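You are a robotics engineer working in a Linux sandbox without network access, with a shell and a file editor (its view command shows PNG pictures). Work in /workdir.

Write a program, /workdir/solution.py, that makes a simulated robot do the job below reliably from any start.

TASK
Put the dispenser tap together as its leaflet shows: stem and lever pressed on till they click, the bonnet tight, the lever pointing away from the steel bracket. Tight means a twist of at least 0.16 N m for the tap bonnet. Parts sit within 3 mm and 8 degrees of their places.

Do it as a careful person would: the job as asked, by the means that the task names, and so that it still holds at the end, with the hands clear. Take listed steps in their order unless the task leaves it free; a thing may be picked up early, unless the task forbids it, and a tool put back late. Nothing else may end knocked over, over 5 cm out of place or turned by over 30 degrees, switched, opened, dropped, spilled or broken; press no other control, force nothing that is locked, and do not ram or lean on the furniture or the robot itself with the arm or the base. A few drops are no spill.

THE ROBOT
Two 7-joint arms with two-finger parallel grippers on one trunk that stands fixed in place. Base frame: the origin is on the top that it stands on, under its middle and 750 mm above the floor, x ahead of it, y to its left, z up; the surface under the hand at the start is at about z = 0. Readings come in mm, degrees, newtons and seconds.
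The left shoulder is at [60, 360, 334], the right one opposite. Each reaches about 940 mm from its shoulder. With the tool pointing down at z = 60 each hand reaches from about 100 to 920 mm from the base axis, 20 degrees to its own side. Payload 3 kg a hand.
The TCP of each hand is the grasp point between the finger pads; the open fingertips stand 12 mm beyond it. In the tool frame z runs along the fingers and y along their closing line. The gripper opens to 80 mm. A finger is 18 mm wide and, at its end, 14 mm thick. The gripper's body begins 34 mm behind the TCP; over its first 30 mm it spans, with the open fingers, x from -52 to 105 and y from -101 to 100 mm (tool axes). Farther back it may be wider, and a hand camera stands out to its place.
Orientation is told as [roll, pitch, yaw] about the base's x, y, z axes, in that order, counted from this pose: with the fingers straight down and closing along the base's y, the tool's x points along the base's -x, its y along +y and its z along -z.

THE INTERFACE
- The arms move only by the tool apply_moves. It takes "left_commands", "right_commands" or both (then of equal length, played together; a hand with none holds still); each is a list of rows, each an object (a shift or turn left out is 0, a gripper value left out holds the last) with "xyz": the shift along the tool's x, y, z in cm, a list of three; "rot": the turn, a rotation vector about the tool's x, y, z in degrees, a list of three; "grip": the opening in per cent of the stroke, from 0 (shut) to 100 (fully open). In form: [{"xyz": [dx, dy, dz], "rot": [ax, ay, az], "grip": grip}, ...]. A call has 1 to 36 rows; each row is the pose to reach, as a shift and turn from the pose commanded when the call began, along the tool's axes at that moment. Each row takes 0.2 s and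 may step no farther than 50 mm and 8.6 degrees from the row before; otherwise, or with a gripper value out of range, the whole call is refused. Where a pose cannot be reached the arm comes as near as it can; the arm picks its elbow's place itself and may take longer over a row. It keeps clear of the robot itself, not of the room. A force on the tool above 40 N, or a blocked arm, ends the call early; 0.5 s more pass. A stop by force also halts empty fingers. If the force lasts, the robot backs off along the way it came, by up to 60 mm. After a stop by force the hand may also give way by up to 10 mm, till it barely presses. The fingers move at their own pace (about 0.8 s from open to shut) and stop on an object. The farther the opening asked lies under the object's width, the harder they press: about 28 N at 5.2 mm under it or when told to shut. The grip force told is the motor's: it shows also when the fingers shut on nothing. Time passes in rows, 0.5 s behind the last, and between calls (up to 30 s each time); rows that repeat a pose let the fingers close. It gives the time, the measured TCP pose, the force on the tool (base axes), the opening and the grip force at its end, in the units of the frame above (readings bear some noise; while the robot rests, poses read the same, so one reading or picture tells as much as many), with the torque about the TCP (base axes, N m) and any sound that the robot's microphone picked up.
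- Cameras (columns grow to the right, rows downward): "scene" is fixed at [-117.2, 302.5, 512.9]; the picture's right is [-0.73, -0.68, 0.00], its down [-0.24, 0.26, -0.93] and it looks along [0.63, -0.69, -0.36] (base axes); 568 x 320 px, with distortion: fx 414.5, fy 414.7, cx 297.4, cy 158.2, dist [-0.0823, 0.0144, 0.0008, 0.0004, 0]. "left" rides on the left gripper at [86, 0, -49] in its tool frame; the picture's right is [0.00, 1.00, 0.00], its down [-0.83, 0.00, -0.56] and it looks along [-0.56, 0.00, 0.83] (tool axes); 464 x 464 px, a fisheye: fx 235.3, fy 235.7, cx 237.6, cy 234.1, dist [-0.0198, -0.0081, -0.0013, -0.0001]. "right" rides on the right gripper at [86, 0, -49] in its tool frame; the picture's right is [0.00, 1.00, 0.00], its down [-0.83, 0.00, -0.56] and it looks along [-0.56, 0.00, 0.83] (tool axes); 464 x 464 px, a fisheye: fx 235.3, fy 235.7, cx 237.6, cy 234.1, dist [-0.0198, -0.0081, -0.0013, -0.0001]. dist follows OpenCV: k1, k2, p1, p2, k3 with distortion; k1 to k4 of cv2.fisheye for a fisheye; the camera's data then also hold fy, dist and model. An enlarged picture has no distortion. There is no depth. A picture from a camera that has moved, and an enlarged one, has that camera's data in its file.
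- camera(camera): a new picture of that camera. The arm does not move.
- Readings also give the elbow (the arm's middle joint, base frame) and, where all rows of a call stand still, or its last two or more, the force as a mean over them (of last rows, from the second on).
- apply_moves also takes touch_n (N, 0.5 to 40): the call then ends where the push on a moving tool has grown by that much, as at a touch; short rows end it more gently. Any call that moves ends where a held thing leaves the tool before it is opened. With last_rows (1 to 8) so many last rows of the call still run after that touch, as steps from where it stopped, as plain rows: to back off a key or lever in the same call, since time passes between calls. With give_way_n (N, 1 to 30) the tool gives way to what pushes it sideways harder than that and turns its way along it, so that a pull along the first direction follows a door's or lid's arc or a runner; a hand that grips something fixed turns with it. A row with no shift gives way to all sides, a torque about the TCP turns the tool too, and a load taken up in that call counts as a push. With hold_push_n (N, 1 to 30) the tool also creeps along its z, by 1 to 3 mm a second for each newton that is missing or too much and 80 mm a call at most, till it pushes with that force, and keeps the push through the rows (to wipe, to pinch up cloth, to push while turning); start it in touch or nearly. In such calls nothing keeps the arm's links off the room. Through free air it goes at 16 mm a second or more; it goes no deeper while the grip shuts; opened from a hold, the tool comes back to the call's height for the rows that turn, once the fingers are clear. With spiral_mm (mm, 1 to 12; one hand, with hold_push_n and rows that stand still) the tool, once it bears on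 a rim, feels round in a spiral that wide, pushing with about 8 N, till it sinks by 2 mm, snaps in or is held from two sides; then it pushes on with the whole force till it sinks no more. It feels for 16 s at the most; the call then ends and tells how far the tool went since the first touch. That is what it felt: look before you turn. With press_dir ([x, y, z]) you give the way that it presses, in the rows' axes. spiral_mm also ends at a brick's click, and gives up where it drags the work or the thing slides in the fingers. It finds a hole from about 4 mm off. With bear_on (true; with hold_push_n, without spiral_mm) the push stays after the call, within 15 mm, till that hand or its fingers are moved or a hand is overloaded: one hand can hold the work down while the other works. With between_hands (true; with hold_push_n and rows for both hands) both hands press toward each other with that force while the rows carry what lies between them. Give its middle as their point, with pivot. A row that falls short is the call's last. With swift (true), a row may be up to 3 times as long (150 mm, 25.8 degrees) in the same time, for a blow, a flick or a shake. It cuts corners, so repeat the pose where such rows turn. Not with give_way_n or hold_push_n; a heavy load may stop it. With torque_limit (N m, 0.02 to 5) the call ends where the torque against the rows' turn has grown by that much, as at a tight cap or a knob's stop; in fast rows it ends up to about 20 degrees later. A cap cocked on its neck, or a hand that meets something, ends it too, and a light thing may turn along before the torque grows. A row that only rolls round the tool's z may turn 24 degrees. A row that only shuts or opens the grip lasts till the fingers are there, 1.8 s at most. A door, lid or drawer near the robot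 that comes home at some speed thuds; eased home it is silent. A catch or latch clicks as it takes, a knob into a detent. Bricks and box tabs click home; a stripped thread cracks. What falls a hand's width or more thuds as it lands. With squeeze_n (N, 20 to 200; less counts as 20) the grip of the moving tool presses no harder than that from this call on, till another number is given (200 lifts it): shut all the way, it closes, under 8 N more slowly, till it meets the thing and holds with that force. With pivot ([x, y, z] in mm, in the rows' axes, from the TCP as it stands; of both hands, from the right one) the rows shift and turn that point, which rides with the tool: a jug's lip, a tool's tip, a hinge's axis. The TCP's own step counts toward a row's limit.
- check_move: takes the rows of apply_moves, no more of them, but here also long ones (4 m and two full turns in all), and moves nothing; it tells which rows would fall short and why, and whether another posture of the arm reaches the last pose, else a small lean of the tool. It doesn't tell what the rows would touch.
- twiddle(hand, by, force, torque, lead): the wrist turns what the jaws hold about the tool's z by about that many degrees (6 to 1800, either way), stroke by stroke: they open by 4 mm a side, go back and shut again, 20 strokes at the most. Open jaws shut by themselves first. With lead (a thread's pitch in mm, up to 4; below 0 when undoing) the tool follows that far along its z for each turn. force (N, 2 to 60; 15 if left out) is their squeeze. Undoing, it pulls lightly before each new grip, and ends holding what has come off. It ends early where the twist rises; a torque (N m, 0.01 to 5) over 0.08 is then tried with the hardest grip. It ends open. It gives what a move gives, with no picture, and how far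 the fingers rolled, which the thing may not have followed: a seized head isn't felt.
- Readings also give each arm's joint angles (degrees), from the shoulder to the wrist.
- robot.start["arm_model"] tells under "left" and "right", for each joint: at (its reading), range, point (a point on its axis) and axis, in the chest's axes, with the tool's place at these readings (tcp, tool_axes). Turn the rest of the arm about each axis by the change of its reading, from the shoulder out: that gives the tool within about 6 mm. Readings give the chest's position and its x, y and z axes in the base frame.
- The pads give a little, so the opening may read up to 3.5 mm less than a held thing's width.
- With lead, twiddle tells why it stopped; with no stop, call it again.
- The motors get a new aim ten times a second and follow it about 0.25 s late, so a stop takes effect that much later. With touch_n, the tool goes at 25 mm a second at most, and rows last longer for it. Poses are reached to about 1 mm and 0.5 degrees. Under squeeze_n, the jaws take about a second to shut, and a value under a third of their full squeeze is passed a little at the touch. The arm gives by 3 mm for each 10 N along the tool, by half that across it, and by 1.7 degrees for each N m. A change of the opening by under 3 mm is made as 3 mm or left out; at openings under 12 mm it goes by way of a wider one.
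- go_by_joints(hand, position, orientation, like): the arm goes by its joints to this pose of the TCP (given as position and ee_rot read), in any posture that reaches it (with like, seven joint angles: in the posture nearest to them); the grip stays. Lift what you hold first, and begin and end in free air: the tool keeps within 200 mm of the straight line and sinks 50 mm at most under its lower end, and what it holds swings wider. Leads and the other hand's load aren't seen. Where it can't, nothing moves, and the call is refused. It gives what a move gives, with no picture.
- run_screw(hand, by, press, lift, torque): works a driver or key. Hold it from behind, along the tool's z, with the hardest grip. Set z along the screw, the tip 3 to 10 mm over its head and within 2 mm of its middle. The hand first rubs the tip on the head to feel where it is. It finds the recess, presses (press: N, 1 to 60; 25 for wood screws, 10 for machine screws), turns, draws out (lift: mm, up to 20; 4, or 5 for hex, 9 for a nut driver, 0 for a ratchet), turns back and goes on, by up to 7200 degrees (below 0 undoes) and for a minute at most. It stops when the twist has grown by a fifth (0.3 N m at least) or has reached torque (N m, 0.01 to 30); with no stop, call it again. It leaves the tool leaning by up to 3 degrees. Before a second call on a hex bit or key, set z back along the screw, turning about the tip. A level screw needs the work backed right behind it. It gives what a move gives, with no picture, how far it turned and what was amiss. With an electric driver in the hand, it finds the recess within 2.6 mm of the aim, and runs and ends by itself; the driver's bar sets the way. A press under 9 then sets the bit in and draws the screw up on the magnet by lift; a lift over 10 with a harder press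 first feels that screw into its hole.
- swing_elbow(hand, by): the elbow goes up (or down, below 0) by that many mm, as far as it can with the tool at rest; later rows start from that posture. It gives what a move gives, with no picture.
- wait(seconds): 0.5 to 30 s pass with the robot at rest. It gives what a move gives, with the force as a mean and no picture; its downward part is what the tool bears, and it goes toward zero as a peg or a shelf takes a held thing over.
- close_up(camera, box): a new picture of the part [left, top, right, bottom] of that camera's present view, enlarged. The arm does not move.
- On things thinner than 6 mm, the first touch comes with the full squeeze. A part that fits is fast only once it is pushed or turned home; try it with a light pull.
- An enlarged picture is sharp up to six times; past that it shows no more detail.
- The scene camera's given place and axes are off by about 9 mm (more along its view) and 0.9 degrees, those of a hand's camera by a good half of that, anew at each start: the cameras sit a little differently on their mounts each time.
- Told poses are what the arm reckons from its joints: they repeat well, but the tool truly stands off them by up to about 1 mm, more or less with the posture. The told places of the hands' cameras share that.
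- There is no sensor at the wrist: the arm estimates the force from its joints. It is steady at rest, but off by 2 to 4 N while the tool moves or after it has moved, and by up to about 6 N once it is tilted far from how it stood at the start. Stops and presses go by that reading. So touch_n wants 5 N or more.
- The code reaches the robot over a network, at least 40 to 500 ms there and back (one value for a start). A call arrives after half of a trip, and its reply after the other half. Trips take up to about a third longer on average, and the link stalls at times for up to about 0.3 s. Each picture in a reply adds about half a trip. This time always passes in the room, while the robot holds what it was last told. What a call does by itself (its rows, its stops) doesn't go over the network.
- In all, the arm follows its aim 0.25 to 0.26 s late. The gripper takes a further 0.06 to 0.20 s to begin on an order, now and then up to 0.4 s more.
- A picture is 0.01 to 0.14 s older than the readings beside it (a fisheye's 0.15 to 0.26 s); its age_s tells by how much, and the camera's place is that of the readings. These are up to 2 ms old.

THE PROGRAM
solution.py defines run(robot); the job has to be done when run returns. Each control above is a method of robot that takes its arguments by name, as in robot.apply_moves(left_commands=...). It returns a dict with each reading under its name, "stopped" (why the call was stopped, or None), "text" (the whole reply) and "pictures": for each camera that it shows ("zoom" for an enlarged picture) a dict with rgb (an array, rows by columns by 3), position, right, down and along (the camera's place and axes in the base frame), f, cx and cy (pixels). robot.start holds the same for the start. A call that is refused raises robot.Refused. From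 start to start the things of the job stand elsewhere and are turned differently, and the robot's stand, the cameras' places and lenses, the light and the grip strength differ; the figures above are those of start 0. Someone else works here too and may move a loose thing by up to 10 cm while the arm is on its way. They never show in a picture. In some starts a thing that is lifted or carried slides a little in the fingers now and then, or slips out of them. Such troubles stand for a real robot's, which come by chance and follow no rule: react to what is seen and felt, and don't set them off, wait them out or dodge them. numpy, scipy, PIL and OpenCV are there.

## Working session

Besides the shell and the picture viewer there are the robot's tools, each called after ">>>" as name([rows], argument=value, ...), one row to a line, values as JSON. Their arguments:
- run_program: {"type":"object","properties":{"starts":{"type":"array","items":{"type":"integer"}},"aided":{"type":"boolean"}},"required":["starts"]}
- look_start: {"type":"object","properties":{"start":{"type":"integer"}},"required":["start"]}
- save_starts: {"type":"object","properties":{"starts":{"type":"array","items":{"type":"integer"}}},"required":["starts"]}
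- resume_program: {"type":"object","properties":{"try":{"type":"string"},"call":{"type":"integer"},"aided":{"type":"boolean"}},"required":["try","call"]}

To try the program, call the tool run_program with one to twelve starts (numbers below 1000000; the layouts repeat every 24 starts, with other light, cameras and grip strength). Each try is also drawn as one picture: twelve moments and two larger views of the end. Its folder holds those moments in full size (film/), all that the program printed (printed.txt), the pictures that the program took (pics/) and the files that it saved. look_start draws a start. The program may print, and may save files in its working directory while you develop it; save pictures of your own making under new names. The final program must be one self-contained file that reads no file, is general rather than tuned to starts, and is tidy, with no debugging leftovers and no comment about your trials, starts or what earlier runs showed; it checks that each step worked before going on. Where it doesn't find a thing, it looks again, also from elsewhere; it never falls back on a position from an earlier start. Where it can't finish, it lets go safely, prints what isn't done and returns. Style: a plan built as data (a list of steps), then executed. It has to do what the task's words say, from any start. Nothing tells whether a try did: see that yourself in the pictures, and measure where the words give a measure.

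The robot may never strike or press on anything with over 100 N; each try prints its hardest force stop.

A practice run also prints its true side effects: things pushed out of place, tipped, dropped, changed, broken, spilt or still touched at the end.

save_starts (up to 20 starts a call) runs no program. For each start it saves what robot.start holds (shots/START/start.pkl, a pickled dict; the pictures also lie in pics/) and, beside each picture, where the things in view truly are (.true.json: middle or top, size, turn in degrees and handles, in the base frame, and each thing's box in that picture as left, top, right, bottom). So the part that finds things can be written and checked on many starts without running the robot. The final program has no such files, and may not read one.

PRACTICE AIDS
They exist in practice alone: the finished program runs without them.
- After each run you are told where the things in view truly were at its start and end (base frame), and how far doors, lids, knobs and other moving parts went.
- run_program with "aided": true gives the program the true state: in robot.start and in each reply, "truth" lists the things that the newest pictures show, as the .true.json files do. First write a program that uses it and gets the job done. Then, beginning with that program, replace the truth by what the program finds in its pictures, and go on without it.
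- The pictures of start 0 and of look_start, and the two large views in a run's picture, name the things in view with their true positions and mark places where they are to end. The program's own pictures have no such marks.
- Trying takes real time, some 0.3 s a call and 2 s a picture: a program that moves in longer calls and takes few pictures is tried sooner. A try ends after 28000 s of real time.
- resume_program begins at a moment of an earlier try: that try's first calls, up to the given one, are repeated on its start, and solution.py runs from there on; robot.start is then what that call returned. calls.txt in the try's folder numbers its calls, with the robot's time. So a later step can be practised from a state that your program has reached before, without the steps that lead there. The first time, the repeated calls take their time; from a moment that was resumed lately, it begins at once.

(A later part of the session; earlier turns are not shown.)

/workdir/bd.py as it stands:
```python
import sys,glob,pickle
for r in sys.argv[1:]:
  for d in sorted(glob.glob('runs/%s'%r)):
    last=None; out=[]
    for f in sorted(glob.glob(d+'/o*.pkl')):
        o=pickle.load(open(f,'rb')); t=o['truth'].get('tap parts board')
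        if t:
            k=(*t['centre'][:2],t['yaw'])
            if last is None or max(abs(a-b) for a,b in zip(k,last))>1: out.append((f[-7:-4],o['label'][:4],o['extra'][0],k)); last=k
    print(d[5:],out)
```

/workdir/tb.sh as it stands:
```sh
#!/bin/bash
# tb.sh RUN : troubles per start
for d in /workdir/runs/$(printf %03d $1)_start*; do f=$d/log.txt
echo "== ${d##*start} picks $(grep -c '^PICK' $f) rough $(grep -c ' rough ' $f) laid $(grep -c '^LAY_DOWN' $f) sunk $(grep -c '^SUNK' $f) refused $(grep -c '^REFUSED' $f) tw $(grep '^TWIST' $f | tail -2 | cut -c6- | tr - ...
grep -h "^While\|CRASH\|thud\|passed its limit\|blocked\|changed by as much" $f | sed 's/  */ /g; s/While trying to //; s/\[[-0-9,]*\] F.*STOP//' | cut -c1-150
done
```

>>> run_program(starts=[105,106,107,108,109,110,111,112,113,114,115,116], aided=true)

```text
start 105: the program ran to its end; ended at 702 s after 530 calls; force stops 0; side effects: none; picture: runs/039_start105/film.png
truly, at the start (base frame, mm): seal cup middle [447.0, -576.0, 10.0], turned -83.0 degrees; tap spring middle [268.0, -531.0, 20.0], turned -52.0 degrees; valve stem middle [458.0, -460.0, 6.0], turned 1.0 degrees; tap bonnet middle [178.0, -600.0, 10.0], turned 75.0 degrees; blue tap lever middle [321.0, -579.0, 16.0], turned 80.0 degrees; mill spindle middle [403.0, -195.0, 68.0], turned -90.0 degrees; mill spring middle [403.0, -87.0, 20.0], turned -90.0 degrees; tap parts board middle [256.0, -581.0, 13.0], turned -73.0 degrees; grind ring middle [406.0, -33.0, 21.0], turned -90.0 degrees; spring collar middle [403.0, -141.0, 18.0], turned -90.0 degrees; hand mill leaflet middle [642.0, 130.0, 133.0], turned -90.0 degrees; dispenser tap leaflet middle [635.0, -456.0, 133.0], turned -92.0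 degrees; thumb nut middle [346.0, -91.0, 21.0], turned -90.0 degrees; thumb nut middle [346.0, -144.0, 21.0], turned -90.0 degrees; cone burr middle [342.0, -35.0, 23.0], turned -90.0 degrees; mill parts board middle [348.0, -115.0, 11.0], turned -90.0 degrees
truly, at the end (base frame, mm): seal cup middle [339.0, -415.0, 56.0], turned 35.0 degrees; valve stem middle [339.0, -415.0, 77.0], turned 104.0 degrees; tap bonnet middle [338.0, -415.0, 73.0], turned -65.0 degrees; blue tap lever middle [323.0, -415.0, 93.0], turned -90.0 degrees; mill spindle middle [403.0, -195.0, 68.0], turned -90.0 degrees; domed nut middle [346.0, -198.0, 23.0], turned -90.0 degrees; crank knob middle [290.0, -170.0, 29.0], turned -90.0 degrees; thumb nut middle [346.0, -144.0, 21.0], turned -90.0 degrees; spring collar middle [403.0, -141.0, 18.0], turned -90.0 degrees; thumb nut middle [346.0, -91.0, 21.0], turned -90.0 degrees; mill parts board middle [348.0, -115.0, 11.0], turned -90.0 degrees; mill spring middle [403.0, -87.0, 20.0], turned -90.0 degrees; mill crank middle [288.0, -69.0, 25.0], turned -90.0 degrees; cone burr middle [342.0, -35.0, 23.0], turned -90.0 degrees; hand mill leaflet middle [642.0, 130.0, 133.0], turned -90.0 degrees; grind ring middle [406.0, -33.0, 21.0], turned -90.0 degrees
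The tap is assembled.

start 106: the program ran to its end; ended at 607 s after 469 calls; force stops 0; side effects: none; picture: runs/039_start106/film.png
truly, at the start (base frame, mm): seal cup middle [298.0, -503.0, 10.0], turned 128.0 degrees; tap spring middle [318.0, -339.0, 20.0], turned -43.0 degrees; valve stem middle [157.0, -232.0, 6.0], turned 133.0 degrees; tap bonnet middle [235.0, -441.0, 10.0], turned 28.0 degrees; blue tap lever middle [420.0, -439.0, 6.0], turned 169.0 degrees; dispenser tap leaflet middle [581.0, -241.0, 133.0], turned -82.0 degrees; mill spindle middle [403.0, 5.0, 68.0], turned -90.0 degrees; tap parts board middle [357.0, -377.0, 13.0], turned -99.0 degrees; spring collar middle [403.0, 59.0, 18.0], turned -90.0 degrees; domed nut middle [346.0, 2.0, 23.0], turned -90.0 degrees; mill spring middle [403.0, 113.0, 20.0], turned -90.0 degrees; thumb nut middle [346.0, 56.0, 21.0], turned -90.0 degrees; mill parts board middle [348.0, 85.0, 11.0], turned -90.0 degrees; crank knob middle [290.0, 30.0, 29.0], turned -90.0 degrees; thumb nut middle [346.0, 109.0, 21.0], turned -90.0 degrees; grind ring middle [406.0, 167.0, 21.0], turned -90.0 degrees
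truly, at the end (base frame, mm): tap spring middle [339.0, -214.0, 74.0], turned 33.0 degrees; tap bonnet middle [338.0, -215.0, 73.0], turned 3.0 degrees; blue tap lever middle [322.0, -216.0, 93.0], turned -89.0 degrees; dispenser tap leaflet middle [581.0, -241.0, 133.0], turned -82.0 degrees; tap parts board middle [355.0, -377.0, 13.0], turned -99.0 degrees; hand mill leaflet middle [642.0, 330.0, 133.0], turned -90.0 degrees; mill spindle middle [403.0, 5.0, 68.0], turned -90.0 degrees; domed nut middle [346.0, 2.0, 23.0], turned -90.0 degrees; crank knob middle [290.0, 30.0, 29.0], turned -90.0 degrees; mill case middle [333.0, 300.0, 69.0], turned -90.0 degrees; grind ring middle [406.0, 167.0, 21.0], turned -90.0 degrees; mill spring middle [403.0, 113.0, 20.0], turned -90.0 degrees; cone burr middle [342.0, 165.0, 23.0], turned -90.0 degrees; thumb nut middle [346.0, 56.0, 21.0], turned -90.0 degrees; spring collar middle [403.0, 59.0, 18.0], turned -90.0 degrees; thumb nut middle [346.0, 109.0, 21.0], turned -90.0 degrees
The tap is assembled.

start 107: the program ran to its end; ended at 614 s after 428 calls; force stops 0; side effects: none; picture: runs/039_start107/film.png
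truly, at the start (base frame, mm): seal cup middle [241.0, -334.0, 10.0], turned -15.0 degrees; tap spring middle [223.0, -575.0, 20.0], turned -99.0 degrees; valve stem middle [462.0, -468.0, 6.0], turned -64.0 degrees; tap bonnet middle [338.0, -361.0, 12.0], turned 70.0 degrees; blue tap lever middle [455.0, -524.0, 6.0], turned 66.0 degrees; tap parts board middle [248.0, -503.0, 13.0], turned -65.0 degrees; mill spindle middle [403.0, -95.0, 68.0], turned -90.0 degrees; dispenser tap leaflet middle [623.0, -368.0, 133.0], turned -85.0 degrees; spring collar middle [403.0, -41.0, 18.0], turned -90.0 degrees; mill spring middle [403.0, 13.0, 20.0], turned -90.0 degrees; grind ring middle [406.0, 67.0, 21.0], turned -90.0 degrees; thumb nut middle [346.0, -44.0, 21.0], turned -90.0 degrees; domed nut middle [346.0, -98.0, 23.0], turned -90.0 degrees; thumb nut middle [346.0, 9.0, 21.0], turned -90.0 degrees; mill parts board middle [348.0, -15.0, 11.0], turned -90.0 degrees; cone burr middle [342.0, 65.0, 23.0], turned -90.0 degrees
truly, at the end (base frame, mm): seal cup middle [338.0, -315.0, 56.0], turned -82.0 degrees; valve stem middle [338.0, -315.0, 77.0], turned -94.0 degrees; tap bonnet middle [338.0, -315.0, 73.0], turned 86.0 degrees; blue tap lever middle [323.0, -315.0, 93.0], turned -90.0 degrees; mill spindle middle [403.0, -95.0, 68.0], turned -90.0 degrees; domed nut middle [346.0, -98.0, 23.0], turned -90.0 degrees; crank knob middle [290.0, -70.0, 29.0], turned -90.0 degrees; hand mill leaflet middle [642.0, 230.0, 133.0], turned -90.0 degrees; thumb nut middle [346.0, -44.0, 21.0], turned -90.0 degrees; spring collar middle [403.0, -41.0, 18.0], turned -90.0 degrees; dispenser tap leaflet middle [623.0, -368.0, 133.0], turned -85.0 degrees;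 mill parts board middle [348.0, -15.0, 11.0], turned -90.0 degrees; thumb nut middle [346.0, 9.0, 21.0], turned -90.0 degrees; mill spring middle [403.0, 13.0, 20.0], turned -90.0 degrees; mill case middle [333.0, 200.0, 69.0], turned -90.0 degrees; mill crank middle [288.0, 31.0, 25.0], turned -90.0 degrees
The tap is assembled.

start 108: the program ran to its end; ended at 634 s after 460 calls; force stops 0; side effects: none; picture: runs/039_start108/film.png
truly, at the start (base frame, mm): seal cup middle [405.0, -179.0, 10.0], turned -180.0 degrees; tap spring middle [231.0, -212.0, 6.0], turned 132.0 degrees; valve stem middle [490.0, -363.0, 6.0], turned -100.0 degrees; tap bonnet middle [402.0, -428.0, 19.0], turned 159.0 degrees; blue tap lever middle [262.0, -459.0, 10.0], turned 97.0 degrees; mill spindle middle [403.0, 5.0, 68.0], turned -90.0 degrees; tap parts board middle [331.0, -433.0, 13.0], turned -89.0 degrees; spring collar middle [403.0, 59.0, 18.0], turned -90.0 degrees; domed nut middle [346.0, 2.0, 23.0], turned -90.0 degrees; mill spring middle [403.0, 113.0, 20.0], turned -90.0 degrees; thumb nut middle [346.0, 56.0, 21.0], turned -90.0 degrees; dispenser tap leaflet middle [636.0, -307.0, 133.0], turned -91.0 degrees; thumb nut middle [346.0, 109.0, 21.0], turned -90.0 degrees; crank knob middle [290.0, 30.0, 29.0], turned -90.0 degrees; mill parts board middle [348.0, 85.0, 11.0], turned -90.0 degrees; grind ring middle [406.0, 167.0, 21.0], turned -90.0 degrees
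truly, at the end (base frame, mm): seal cup middle [338.0, -214.0, 56.0], turned 171.0 degrees; tap spring middle [338.0, -215.0, 74.0], turned 27.0 degrees; valve stem middle [338.0, -214.0, 77.0], turned -32.0 degrees; tap bonnet middle [338.0, -215.0, 73.0], turned -153.0 degrees; blue tap lever middle [323.0, -214.0, 93.0], turned -90.0 degrees; hand mill leaflet middle [642.0, 330.0, 133.0], turned -90.0 degrees; mill spindle middle [403.0, 5.0, 68.0], turned -90.0 degrees; tap parts board middle [331.0, -433.0, 13.0], turned -89.0 degrees; dispenser tap leaflet middle [636.0, -307.0, 133.0], turned -91.0 degrees; domed nut middle [346.0, 2.0, 23.0], turned -90.0 degrees; crank knob middle [290.0, 30.0, 29.0], turned -90.0 degrees; mill case middle [333.0, 300.0, 69.0], turned -90.0 degrees; grind ring middle [406.0, 167.0, 21.0], turned -90.0 degrees; mill spring middle [403.0, 113.0, 20.0], turned -90.0 degrees; thumb nut middle [346.0, 56.0, 21.0], turned -90.0 degrees; cone burr middle [342.0, 165.0, 23.0], turned -90.0 degrees
The tap is assembled.

start 109: the program ran to its end; ended at 761 s after 567 calls; force stops 0; side effects: none; picture: runs/039_start109/film.png
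truly, at the start (base frame, mm): seal cup middle [236.0, -264.0, 10.0], turned -133.0 degrees; tap spring middle [300.0, -515.0, 6.0], turned -139.0 degrees; valve stem middle [412.0, -242.0, 6.0], turned 175.0 degrees; tap bonnet middle [439.0, -496.0, 10.0], turned -41.0 degrees; blue tap lever middle [258.0, -411.0, 6.0], turned -116.0 degrees; mill spindle middle [403.0, 5.0, 68.0], turned -90.0 degrees; dispenser tap leaflet middle [596.0, -290.0, 133.0], turned -94.0 degrees; tap parts board middle [348.0, -395.0, 13.0], turned -90.0 degrees; spring collar middle [403.0, 59.0, 18.0], turned -90.0 degrees; domed nut middle [346.0, 2.0, 23.0], turned -90.0 degrees; thumb nut middle [346.0, 56.0, 21.0], turned -90.0 degrees; mill spring middle [403.0, 113.0, 20.0], turned -90.0 degrees; crank knob middle [290.0, 30.0, 29.0], turned -90.0 degrees; thumb nut middle [346.0, 109.0, 21.0], turned -90.0 degrees; mill parts board middle [348.0, 85.0, 11.0], turned -90.0 degrees; grind ring middle [406.0, 167.0, 21.0], turned -90.0 degrees
truly, at the end (base frame, mm): seal cup middle [338.0, -215.0, 56.0], turned -49.0 degrees; tap spring middle [338.0, -217.0, 74.0], turned -73.0 degrees; valve stem middle [338.0, -215.0, 77.0], turned -89.0 degrees; tap bonnet middle [338.0, -215.0, 73.0], turned 19.0 degrees; blue tap lever middle [322.0, -216.0, 93.0], turned -89.0 degrees; tap parts board middle [348.0, -395.0, 13.0], turned -90.0 degrees; dispenser tap leaflet middle [596.0, -290.0, 133.0], turned -94.0 degrees; hand mill leaflet middle [642.0, 330.0, 133.0], turned -90.0 degrees; mill spindle middle [403.0, 5.0, 68.0], turned -90.0 degrees; domed nut middle [346.0, 2.0, 23.0], turned -90.0 degrees; crank knob middle [290.0, 30.0, 29.0], turned -90.0 degrees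; mill case middle [333.0, 300.0, 69.0], turned -90.0 degrees; grind ring middle [406.0, 167.0, 21.0], turned -90.0 degrees; mill spring middle [403.0, 113.0, 20.0], turned -90.0 degrees; cone burr middle [342.0, 165.0, 23.0], turned -90.0 degrees; thumb nut middle [346.0, 56.0, 21.0], turned -90.0 degrees
The tap is assembled.

start 110: the program ran to its end; ended at 656 s after 442 calls; force stops 0; side effects: none; picture: runs/039_start110/film.png
truly, at the start (base frame, mm): seal cup middle [372.0, -508.0, 10.0], turned -160.0 degrees; tap spring middle [263.0, -251.0, 6.0], turned 86.0 degrees; valve stem middle [252.0, -431.0, 6.0], turned -59.0 degrees; tap bonnet middle [242.0, -340.0, 10.0], turned 165.0 degrees; blue tap lever middle [448.0, -470.0, 6.0], turned 165.0 degrees; tap parts board middle [371.0, -384.0, 13.0], turned -84.0 degrees; mill spindle middle [403.0, 5.0, 68.0], turned -90.0 degrees; dispenser tap leaflet middle [610.0, -320.0, 133.0], turned -90.0 degrees; domed nut middle [346.0, 2.0, 23.0], turned -90.0 degrees; spring collar middle [403.0, 59.0, 18.0], turned -90.0 degrees; thumb nut middle [346.0, 56.0, 21.0], turned -90.0 degrees; crank knob middle [290.0, 30.0, 29.0], turned -90.0 degrees; mill spring middle [403.0, 113.0, 20.0], turned -90.0 degrees; thumb nut middle [346.0, 109.0, 21.0], turned -90.0 degrees; mill parts board middle [348.0, 85.0, 11.0], turned -90.0 degrees; grind ring middle [406.0, 167.0, 21.0], turned -90.0 degrees
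truly, at the end (base frame, mm): seal cup middle [338.0, -215.0, 56.0], turned -159.0 degrees; tap spring middle [340.0, -214.0, 74.0], turned -13.0 degrees; valve stem middle [338.0, -215.0, 77.0], turned -43.0 degrees; tap bonnet middle [338.0, -215.0, 73.0], turned -60.0 degrees; blue tap lever middle [323.0, -215.0, 93.0], turned -90.0 degrees; tap parts board middle [357.0, -382.0, 13.0], turned -91.0 degrees; hand mill leaflet middle [642.0, 330.0, 133.0], turned -90.0 degrees; dispenser tap leaflet middle [610.0, -320.0, 133.0], turned -90.0 degrees; mill spindle middle [403.0, 5.0, 68.0], turned -90.0 degrees; domed nut middle [346.0, 2.0, 23.0], turned -90.0 degrees; crank knob middle [290.0, 30.0, 29.0], turned -90.0 degrees; mill case middle [333.0, 300.0, 69.0], turned -90.0 degrees; grind ring middle [406.0, 167.0, 21.0], turned -90.0 degrees; mill spring middle [403.0, 113.0, 20.0], turned -90.0 degrees; thumb nut middle [346.0, 56.0, 21.0], turned -90.0 degrees; cone burr middle [342.0, 165.0, 23.0], turned -90.0 degrees
The tap is assembled.

start 111: the program ran to its end; ended at 545 s after 448 calls; force stops 0; side effects: none; picture: runs/039_start111/film.png
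truly, at the start (base frame, mm): seal cup middle [417.0, -382.0, 10.0], turned 98.0 degrees; tap spring middle [452.0, -232.0, 6.0], turned 79.0 degrees; valve stem middle [448.0, -270.0, 6.0], turned -126.0 degrees; tap bonnet middle [389.0, -504.0, 10.0], turned 6.0 degrees; blue tap lever middle [228.0, -359.0, 20.0], turned 47.0 degrees; tap parts board middle [254.0, -369.0, 13.0], turned -115.0 degrees; dispenser tap leaflet middle [629.0, -257.0, 133.0], turned -88.0 degrees; mill spindle middle [403.0, 5.0, 68.0], turned -90.0 degrees; spring collar middle [403.0, 59.0, 18.0], turned -90.0 degrees; domed nut middle [346.0, 2.0, 23.0], turned -90.0 degrees; mill spring middle [403.0, 113.0, 20.0], turned -90.0 degrees; thumb nut middle [346.0, 56.0, 21.0], turned -90.0 degrees; thumb nut middle [346.0, 109.0, 21.0], turned -90.0 degrees; grind ring middle [406.0, 167.0, 21.0], turned -90.0 degrees; mill parts board middle [348.0, 85.0, 11.0], turned -90.0 degrees; crank knob middle [290.0, 30.0, 29.0], turned -90.0 degrees
truly, at the end (base frame, mm): seal cup middle [338.0, -214.0, 56.0], turned 113.0 degrees; tap spring middle [338.0, -216.0, 74.0], turned 60.0 degrees; valve stem middle [338.0, -214.0, 77.0], turned -103.0 degrees; tap bonnet middle [338.0, -215.0, 73.0], turned -9.0 degrees; blue tap lever middle [322.0, -214.0, 93.0], turned -90.0 degrees; tap parts board middle [254.0, -369.0, 13.0], turned -115.0 degrees; hand mill leaflet middle [642.0, 330.0, 133.0], turned -90.0 degrees; mill spindle middle [403.0, 5.0, 68.0], turned -90.0 degrees; dispenser tap leaflet middle [629.0, -257.0, 133.0], turned -88.0 degrees; domed nut middle [346.0, 2.0, 23.0], turned -90.0 degrees; crank knob middle [290.0, 30.0, 29.0], turned -90.0 degrees; mill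 case middle [333.0, 300.0, 69.0], turned -90.0 degrees; grind ring middle [406.0, 167.0, 21.0], turned -90.0 degrees; mill spring middle [403.0, 113.0, 20.0], turned -90.0 degrees; thumb nut middle [346.0, 56.0, 21.0], turned -90.0 degrees; cone burr middle [342.0, 165.0, 23.0], turned -90.0 degrees
The tap is assembled.

start 112: the program ran to its end; ended at 542 s after 408 calls; force stops 0; side effects: none; picture: runs/039_start112/film.png
truly, at the start (base frame, mm): seal cup middle [279.0, -174.0, 10.0], turned 60.0 degrees; tap spring middle [449.0, -449.0, 6.0], turned 170.0 degrees; valve stem middle [401.0, -292.0, 6.0], turned -19.0 degrees; tap bonnet middle [209.0, -291.0, 24.0], turned -17.0 degrees; blue tap lever middle [442.0, -391.0, 6.0], turned -46.0 degrees; mill spindle middle [403.0, 5.0, 68.0], turned -90.0 degrees; dispenser tap leaflet middle [616.0, -295.0, 133.0], turned -87.0 degrees; spring collar middle [403.0, 59.0, 18.0], turned -90.0 degrees; domed nut middle [346.0, 2.0, 23.0], turned -90.0 degrees; thumb nut middle [346.0, 56.0, 21.0], turned -90.0 degrees; mill spring middle [403.0, 113.0, 20.0], turned -90.0 degrees; tap parts board middle [254.0, -356.0, 13.0], turned -82.0 degrees; crank knob middle [290.0, 30.0, 29.0], turned -90.0 degrees; mill parts board middle [348.0, 85.0, 11.0], turned -90.0 degrees; thumb nut middle [346.0, 109.0, 21.0], turned -90.0 degrees; grind ring middle [406.0, 167.0, 21.0], turned -90.0 degrees
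truly, at the end (base frame, mm): seal cup middle [338.0, -215.0, 56.0], turned 24.0 degrees; tap spring middle [337.0, -215.0, 74.0], turned -83.0 degrees; valve stem middle [338.0, -215.0, 77.0], turned -95.0 degrees; tap bonnet middle [338.0, -215.0, 73.0], turned 110.0 degrees; blue tap lever middle [323.0, -215.0, 93.0], turned -90.0 degrees; tap parts board middle [254.0, -356.0, 13.0], turned -82.0 degrees; hand mill leaflet middle [642.0, 330.0, 133.0], turned -90.0 degrees; dispenser tap leaflet middle [616.0, -295.0, 133.0], turned -87.0 degrees; mill spindle middle [403.0, 5.0, 68.0], turned -90.0 degrees; domed nut middle [346.0, 2.0, 23.0], turned -90.0 degrees; crank knob middle [290.0, 30.0, 29.0], turned -90.0 degrees; mill case middle [333.0, 300.0, 69.0], turned -90.0 degrees; grind ring middle [406.0, 167.0, 21.0], turned -90.0 degrees; mill spring middle [403.0, 113.0, 20.0], turned -90.0 degrees; cone burr middle [342.0, 165.0, 23.0], turned -90.0 degrees; thumb nut middle [346.0, 56.0, 21.0], turned -90.0 degrees
The tap is assembled.

start 113: the program ran to its end; ended at 842 s after 563 calls; force stops 0; side effects: none; picture: runs/039_start113/film.png
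truly, at the start (base frame, mm): seal cup middle [376.0, -460.0, 10.0], turned 117.0 degrees; tap spring middle [477.0, -285.0, 6.0], turned 28.0 degrees; valve stem middle [341.0, -501.0, 6.0], turned 27.0 degrees; tap bonnet middle [339.0, -337.0, 10.0], turned -163.0 degrees; blue tap lever middle [293.0, -436.0, 10.0], turned 169.0 degrees; dispenser tap leaflet middle [621.0, -243.0, 133.0], turned -89.0 degrees; mill spindle middle [403.0, 5.0, 68.0], turned -90.0 degrees; spring collar middle [403.0, 59.0, 18.0], turned -90.0 degrees; domed nut middle [346.0, 2.0, 23.0], turned -90.0 degrees; mill spring middle [403.0, 113.0, 20.0], turned -90.0 degrees; thumb nut middle [346.0, 56.0, 21.0], turned -90.0 degrees; mill parts board middle [348.0, 85.0, 11.0], turned -90.0 degrees; thumb nut middle [346.0, 109.0, 21.0], turned -90.0 degrees; crank knob middle [290.0, 30.0, 29.0], turned -90.0 degrees; tap parts board middle [253.0, -354.0, 13.0], turned -61.0 degrees; grind ring middle [406.0, 167.0, 21.0], turned -90.0 degrees
truly, at the end (base frame, mm): seal cup middle [338.0, -215.0, 56.0], turned 93.0 degrees; tap spring middle [338.0, -217.0, 74.0], turned 104.0 degrees; valve stem middle [338.0, -215.0, 77.0], turned -75.0 degrees; tap bonnet middle [338.0, -215.0, 73.0], turned 178.0 degrees; blue tap lever middle [322.0, -215.0, 93.0], turned -91.0 degrees; tap parts board middle [256.0, -355.0, 13.0], turned -60.0 degrees; hand mill leaflet middle [642.0, 330.0, 133.0], turned -90.0 degrees; dispenser tap leaflet middle [621.0, -243.0, 133.0], turned -89.0 degrees; mill spindle middle [403.0, 5.0, 68.0], turned -90.0 degrees; domed nut middle [346.0, 2.0, 23.0], turned -90.0 degrees; crank knob middle [290.0, 30.0, 29.0], turned -90.0 degrees; mill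 case middle [333.0, 300.0, 69.0], turned -90.0 degrees; grind ring middle [406.0, 167.0, 21.0], turned -90.0 degrees; mill spring middle [403.0, 113.0, 20.0], turned -90.0 degrees; thumb nut middle [346.0, 56.0, 21.0], turned -90.0 degrees; cone burr middle [342.0, 165.0, 23.0], turned -90.0 degrees
The tap is assembled.

start 114: the program ran to its end; ended at 639 s after 444 calls; force stops 0; side effects: none; picture: runs/039_start114/film.png
truly, at the start (base frame, mm): seal cup middle [416.0, -250.0, 10.0], turned 121.0 degrees; tap spring middle [452.0, -306.0, 6.0], turned 17.0 degrees; valve stem middle [502.0, -493.0, 6.0], turned -42.0 degrees; tap bonnet middle [455.0, -356.0, 10.0], turned 55.0 degrees; blue tap lever middle [394.0, -483.0, 10.0], turned -169.0 degrees; dispenser tap leaflet middle [601.0, -229.0, 133.0], turned -88.0 degrees; mill spindle middle [403.0, 5.0, 68.0], turned -90.0 degrees; spring collar middle [403.0, 59.0, 18.0], turned -90.0 degrees; tap parts board middle [348.0, -395.0, 13.0], turned -90.0 degrees; mill spring middle [403.0, 113.0, 20.0], turned -90.0 degrees; domed nut middle [346.0, 2.0, 23.0], turned -90.0 degrees; thumb nut middle [346.0, 56.0, 21.0], turned -90.0 degrees; grind ring middle [406.0, 167.0, 21.0], turned -90.0 degrees; mill parts board middle [348.0, 85.0, 11.0], turned -90.0 degrees; thumb nut middle [346.0, 109.0, 21.0], turned -90.0 degrees; crank knob middle [290.0, 30.0, 29.0], turned -90.0 degrees
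truly, at the end (base frame, mm): seal cup middle [339.0, -215.0, 56.0], turned 141.0 degrees; tap spring middle [337.0, -215.0, 74.0], turned 26.0 degrees; valve stem middle [339.0, -215.0, 77.0], turned -74.0 degrees; tap bonnet middle [338.0, -215.0, 73.0], turned 93.0 degrees; blue tap lever middle [323.0, -214.0, 93.0], turned -90.0 degrees; tap parts board middle [348.0, -395.0, 13.0], turned -90.0 degrees; dispenser tap leaflet middle [601.0, -229.0, 133.0], turned -88.0 degrees; hand mill leaflet middle [642.0, 330.0, 133.0], turned -90.0 degrees; mill spindle middle [403.0, 5.0, 68.0], turned -90.0 degrees; domed nut middle [346.0, 2.0, 23.0], turned -90.0 degrees; crank knob middle [290.0, 30.0, 29.0], turned -90.0 degrees; mill case middle [333.0, 300.0, 69.0], turned -90.0 degrees; grind ring middle [406.0, 167.0, 21.0], turned -90.0 degrees; mill spring middle [403.0, 113.0, 20.0], turned -90.0 degrees; thumb nut middle [346.0, 56.0, 21.0], turned -90.0 degrees; cone burr middle [342.0, 165.0, 23.0], turned -90.0 degrees
The tap is assembled.

start 115: the program ran to its end; ended at 685 s after 472 calls; force stops 0; side effects: none; picture: runs/039_start115/film.png
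truly, at the start (base frame, mm): seal cup middle [223.0, -265.0, 10.0], turned 140.0 degrees; tap spring middle [361.0, -506.0, 20.0], turned -78.0 degrees; valve stem middle [217.0, -522.0, 6.0], turned -17.0 degrees; tap bonnet middle [420.0, -424.0, 10.0], turned -34.0 degrees; blue tap lever middle [256.0, -604.0, 6.0], turned 140.0 degrees; dispenser tap leaflet middle [567.0, -390.0, 133.0], turned -91.0 degrees; hand mill leaflet middle [592.0, 230.0, 133.0], turned -90.0 degrees; tap parts board middle [310.0, -490.0, 13.0], turned -88.0 degrees; mill spindle middle [353.0, -95.0, 68.0], turned -90.0 degrees; mill spring middle [353.0, 13.0, 20.0], turned -90.0 degrees; spring collar middle [353.0, -41.0, 18.0], turned -90.0 degrees; grind ring middle [356.0, 67.0, 21.0], turned -90.0 degrees; thumb nut middle [296.0, 9.0, 21.0], turned -90.0 degrees; thumb nut middle [296.0, -44.0, 21.0], turned -90.0 degrees; domed nut middle [296.0, -98.0, 23.0], turned -90.0 degrees; mill parts board middle [298.0, -15.0, 11.0], turned -90.0 degrees
truly, at the end (base frame, mm): tap bonnet middle [288.0, -315.0, 73.0], turned 37.0 degrees; blue tap lever middle [273.0, -315.0, 93.0], turned -90.0 degrees; mill spindle middle [353.0, -95.0, 68.0], turned -90.0 degrees; domed nut middle [296.0, -98.0, 23.0], turned -90.0 degrees; hand mill leaflet middle [592.0, 230.0, 133.0], turned -90.0 degrees; crank knob middle [240.0, -70.0, 29.0], turned -90.0 degrees; dispenser tap leaflet middle [567.0, -390.0, 133.0], turned -91.0 degrees; thumb nut middle [296.0, -44.0, 21.0], turned -90.0 degrees; spring collar middle [353.0, -41.0, 18.0], turned -90.0 degrees; mill parts board middle [298.0, -15.0, 11.0], turned -90.0 degrees; thumb nut middle [296.0, 9.0, 21.0], turned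 -90.0 degrees; mill spring middle [353.0, 13.0, 20.0], turned -90.0 degrees; tap parts board middle [310.0, -486.0, 13.0], turned -89.0 degrees; mill crank middle [238.0, 31.0, 25.0], turned -90.0 degrees; mill case middle [283.0, 200.0, 69.0], turned -90.0 degrees; ring burr middle [373.0, 355.0, 9.0], turned -90.0 degrees
The tap is assembled.

start 116: the program ran to its end; ended at 613 s after 481 calls; force stops 0; side effects: none; picture: runs/039_start116/film.png
truly, at the start (base frame, mm): seal cup middle [437.0, -226.0, 10.0], turned 168.0 degrees; tap spring middle [416.0, -273.0, 6.0], turned 120.0 degrees; valve stem middle [430.0, -485.0, 6.0], turned -165.0 degrees; tap bonnet middle [245.0, -405.0, 10.0], turned 95.0 degrees; blue tap lever middle [343.0, -507.0, 6.0], turned -135.0 degrees; dispenser tap leaflet middle [604.0, -220.0, 133.0], turned -100.0 degrees; mill spindle middle [403.0, 5.0, 68.0], turned -90.0 degrees; tap parts board middle [348.0, -395.0, 13.0], turned -90.0 degrees; spring collar middle [403.0, 59.0, 18.0], turned -90.0 degrees; mill spring middle [403.0, 113.0, 20.0], turned -90.0 degrees; domed nut middle [346.0, 2.0, 23.0], turned -90.0 degrees; thumb nut middle [346.0, 56.0, 21.0], turned -90.0 degrees; grind ring middle [406.0, 167.0, 21.0], turned -90.0 degrees; thumb nut middle [346.0, 109.0, 21.0], turned -90.0 degrees; hand mill leaflet middle [642.0, 330.0, 133.0], turned -90.0 degrees; mill parts board middle [348.0, 85.0, 11.0], turned -90.0 degrees
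truly, at the end (base frame, mm): seal cup middle [338.0, -214.0, 56.0], turned 175.0 degrees; tap spring middle [340.0, -214.0, 74.0], turned 163.0 degrees; valve stem middle [338.0, -214.0, 77.0], turned -101.0 degrees; tap bonnet middle [338.0, -215.0, 73.0], turned 119.0 degrees; blue tap lever middle [323.0, -215.0, 93.0], turned -90.0 degrees; tap parts board middle [349.0, -386.0, 13.0], turned -89.0 degrees; dispenser tap leaflet middle [604.0, -220.0, 133.0], turned -100.0 degrees; hand mill leaflet middle [642.0, 330.0, 133.0], turned -90.0 degrees; mill spindle middle [403.0, 5.0, 68.0], turned -90.0 degrees; domed nut middle [346.0, 2.0, 23.0], turned -90.0 degrees; crank knob middle [290.0, 30.0, 29.0], turned -90.0 degrees; mill case middle [333.0, 300.0, 69.0], turned -90.0 degrees; grind ring middle [406.0, 167.0, 21.0], turned -90.0 degrees; mill spring middle [403.0, 113.0, 20.0], turned -90.0 degrees; thumb nut middle [346.0, 56.0, 21.0], turned -90.0 degrees; cone burr middle [342.0, 165.0, 23.0], turned -90.0 degrees
The tap is assembled.
```

```bash
cd /workdir && ./tb.sh 39; python3 bd.py '039*' | grep "), ("
```

```text
== 105 picks 7 rough 0 laid 1 sunk 7 refused 2 tw  0.34 0.00 END call 528 cpu 138
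put the seal cup into the body: the seal cup is not in the fingers
put the stem into the seal cup: the stem is not in the fingers
== 106 picks 6 rough 0 laid 0 sunk 7 refused 4 tw  0.50 -0.07 END call 465 cpu 47
put the seal cup into the body: the seal cup is not where it was
== 107 picks 6 rough 0 laid 1 sunk 7 refused 3 tw  0.54 -0.06 END call 425 cpu 44
== 108 picks 7 rough 0 laid 2 sunk 7 refused 1 tw  0.41 0.10 END call 459 cpu 69
== 109 picks 9 rough 2 laid 3 sunk 7 refused 2 tw  0.27 -0.04 END call 565 cpu 110
#147 t229 ap 3 tou=7 [ 351.8 -100.1 16. ]  stopped in row 3 : the force on the tool changed by as much as was ask 
== 110 picks 6 rough 0 laid 0 sunk 7 refused 1 tw  0.48 0.05 END call 441 cpu 76
put the stem into the seal cup: the hand has no room round the stem
== 111 picks 5 rough 0 laid 0 sunk 7 refused 1 tw  0.48 -0.01 END call 447 cpu 41
== 112 picks 6 rough 0 laid 0 sunk 7 refused 2 tw  0.65 0.14 END call 406 cpu 43
== 113 picks 7 rough 0 laid 0 sunk 7 refused 1 tw  0.41 -0.07 END call 562 cpu 60
put the spring over the stem: the spring is not in the fingers
put the bonnet on the body: the bonnet is not where it was
== 114 picks 6 rough 1 laid 1 sunk 9 refused 0 tw  0.38 -0.01 END call 444 cpu 70
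== 115 picks 6 rough 0 laid 1 sunk 7 refused 1 tw  0.49 0.10 END call 471 cpu 76
== 116 picks 7 rough 1 laid 1 sunk 7 refused 3 tw  0.49 -0.05 END call 478 cpu 75
put the lever on the stem, pointing away from the bracket: the lever is not in the fingers
039_start106 [('000', 'look', 'seal cup', (357.0, -377.0, -99.0)), ('030', 'held', 'lever', (355.0, -377.0, -99.0))]
039_start110 [('000', 'look', 'seal cup', (371.0, -384.0, -84.0)), ('027', 'held', 'lever', (357.0, -382.0, -91.0))]
039_start113 [('000', 'look', 'seal cup', (253.0, -354.0, -61.0)), ('032', 'held', 'lever', (256.0, -355.0, -60.0))]
039_start115 [('000', 'look', 'seal cup', (310.0, -490.0, -88.0)), ('032', 'held', 'lever', (310.0, -486.0, -89.0))]
039_start116 [('000', 'look', 'seal cup', (348.0, -395.0, -90.0)), ('033', 'look', 'lever', (348.0, -392.0, -90.0)), ('036', 'held', 'lever', (349.0, -386.0, -89.0))]
```

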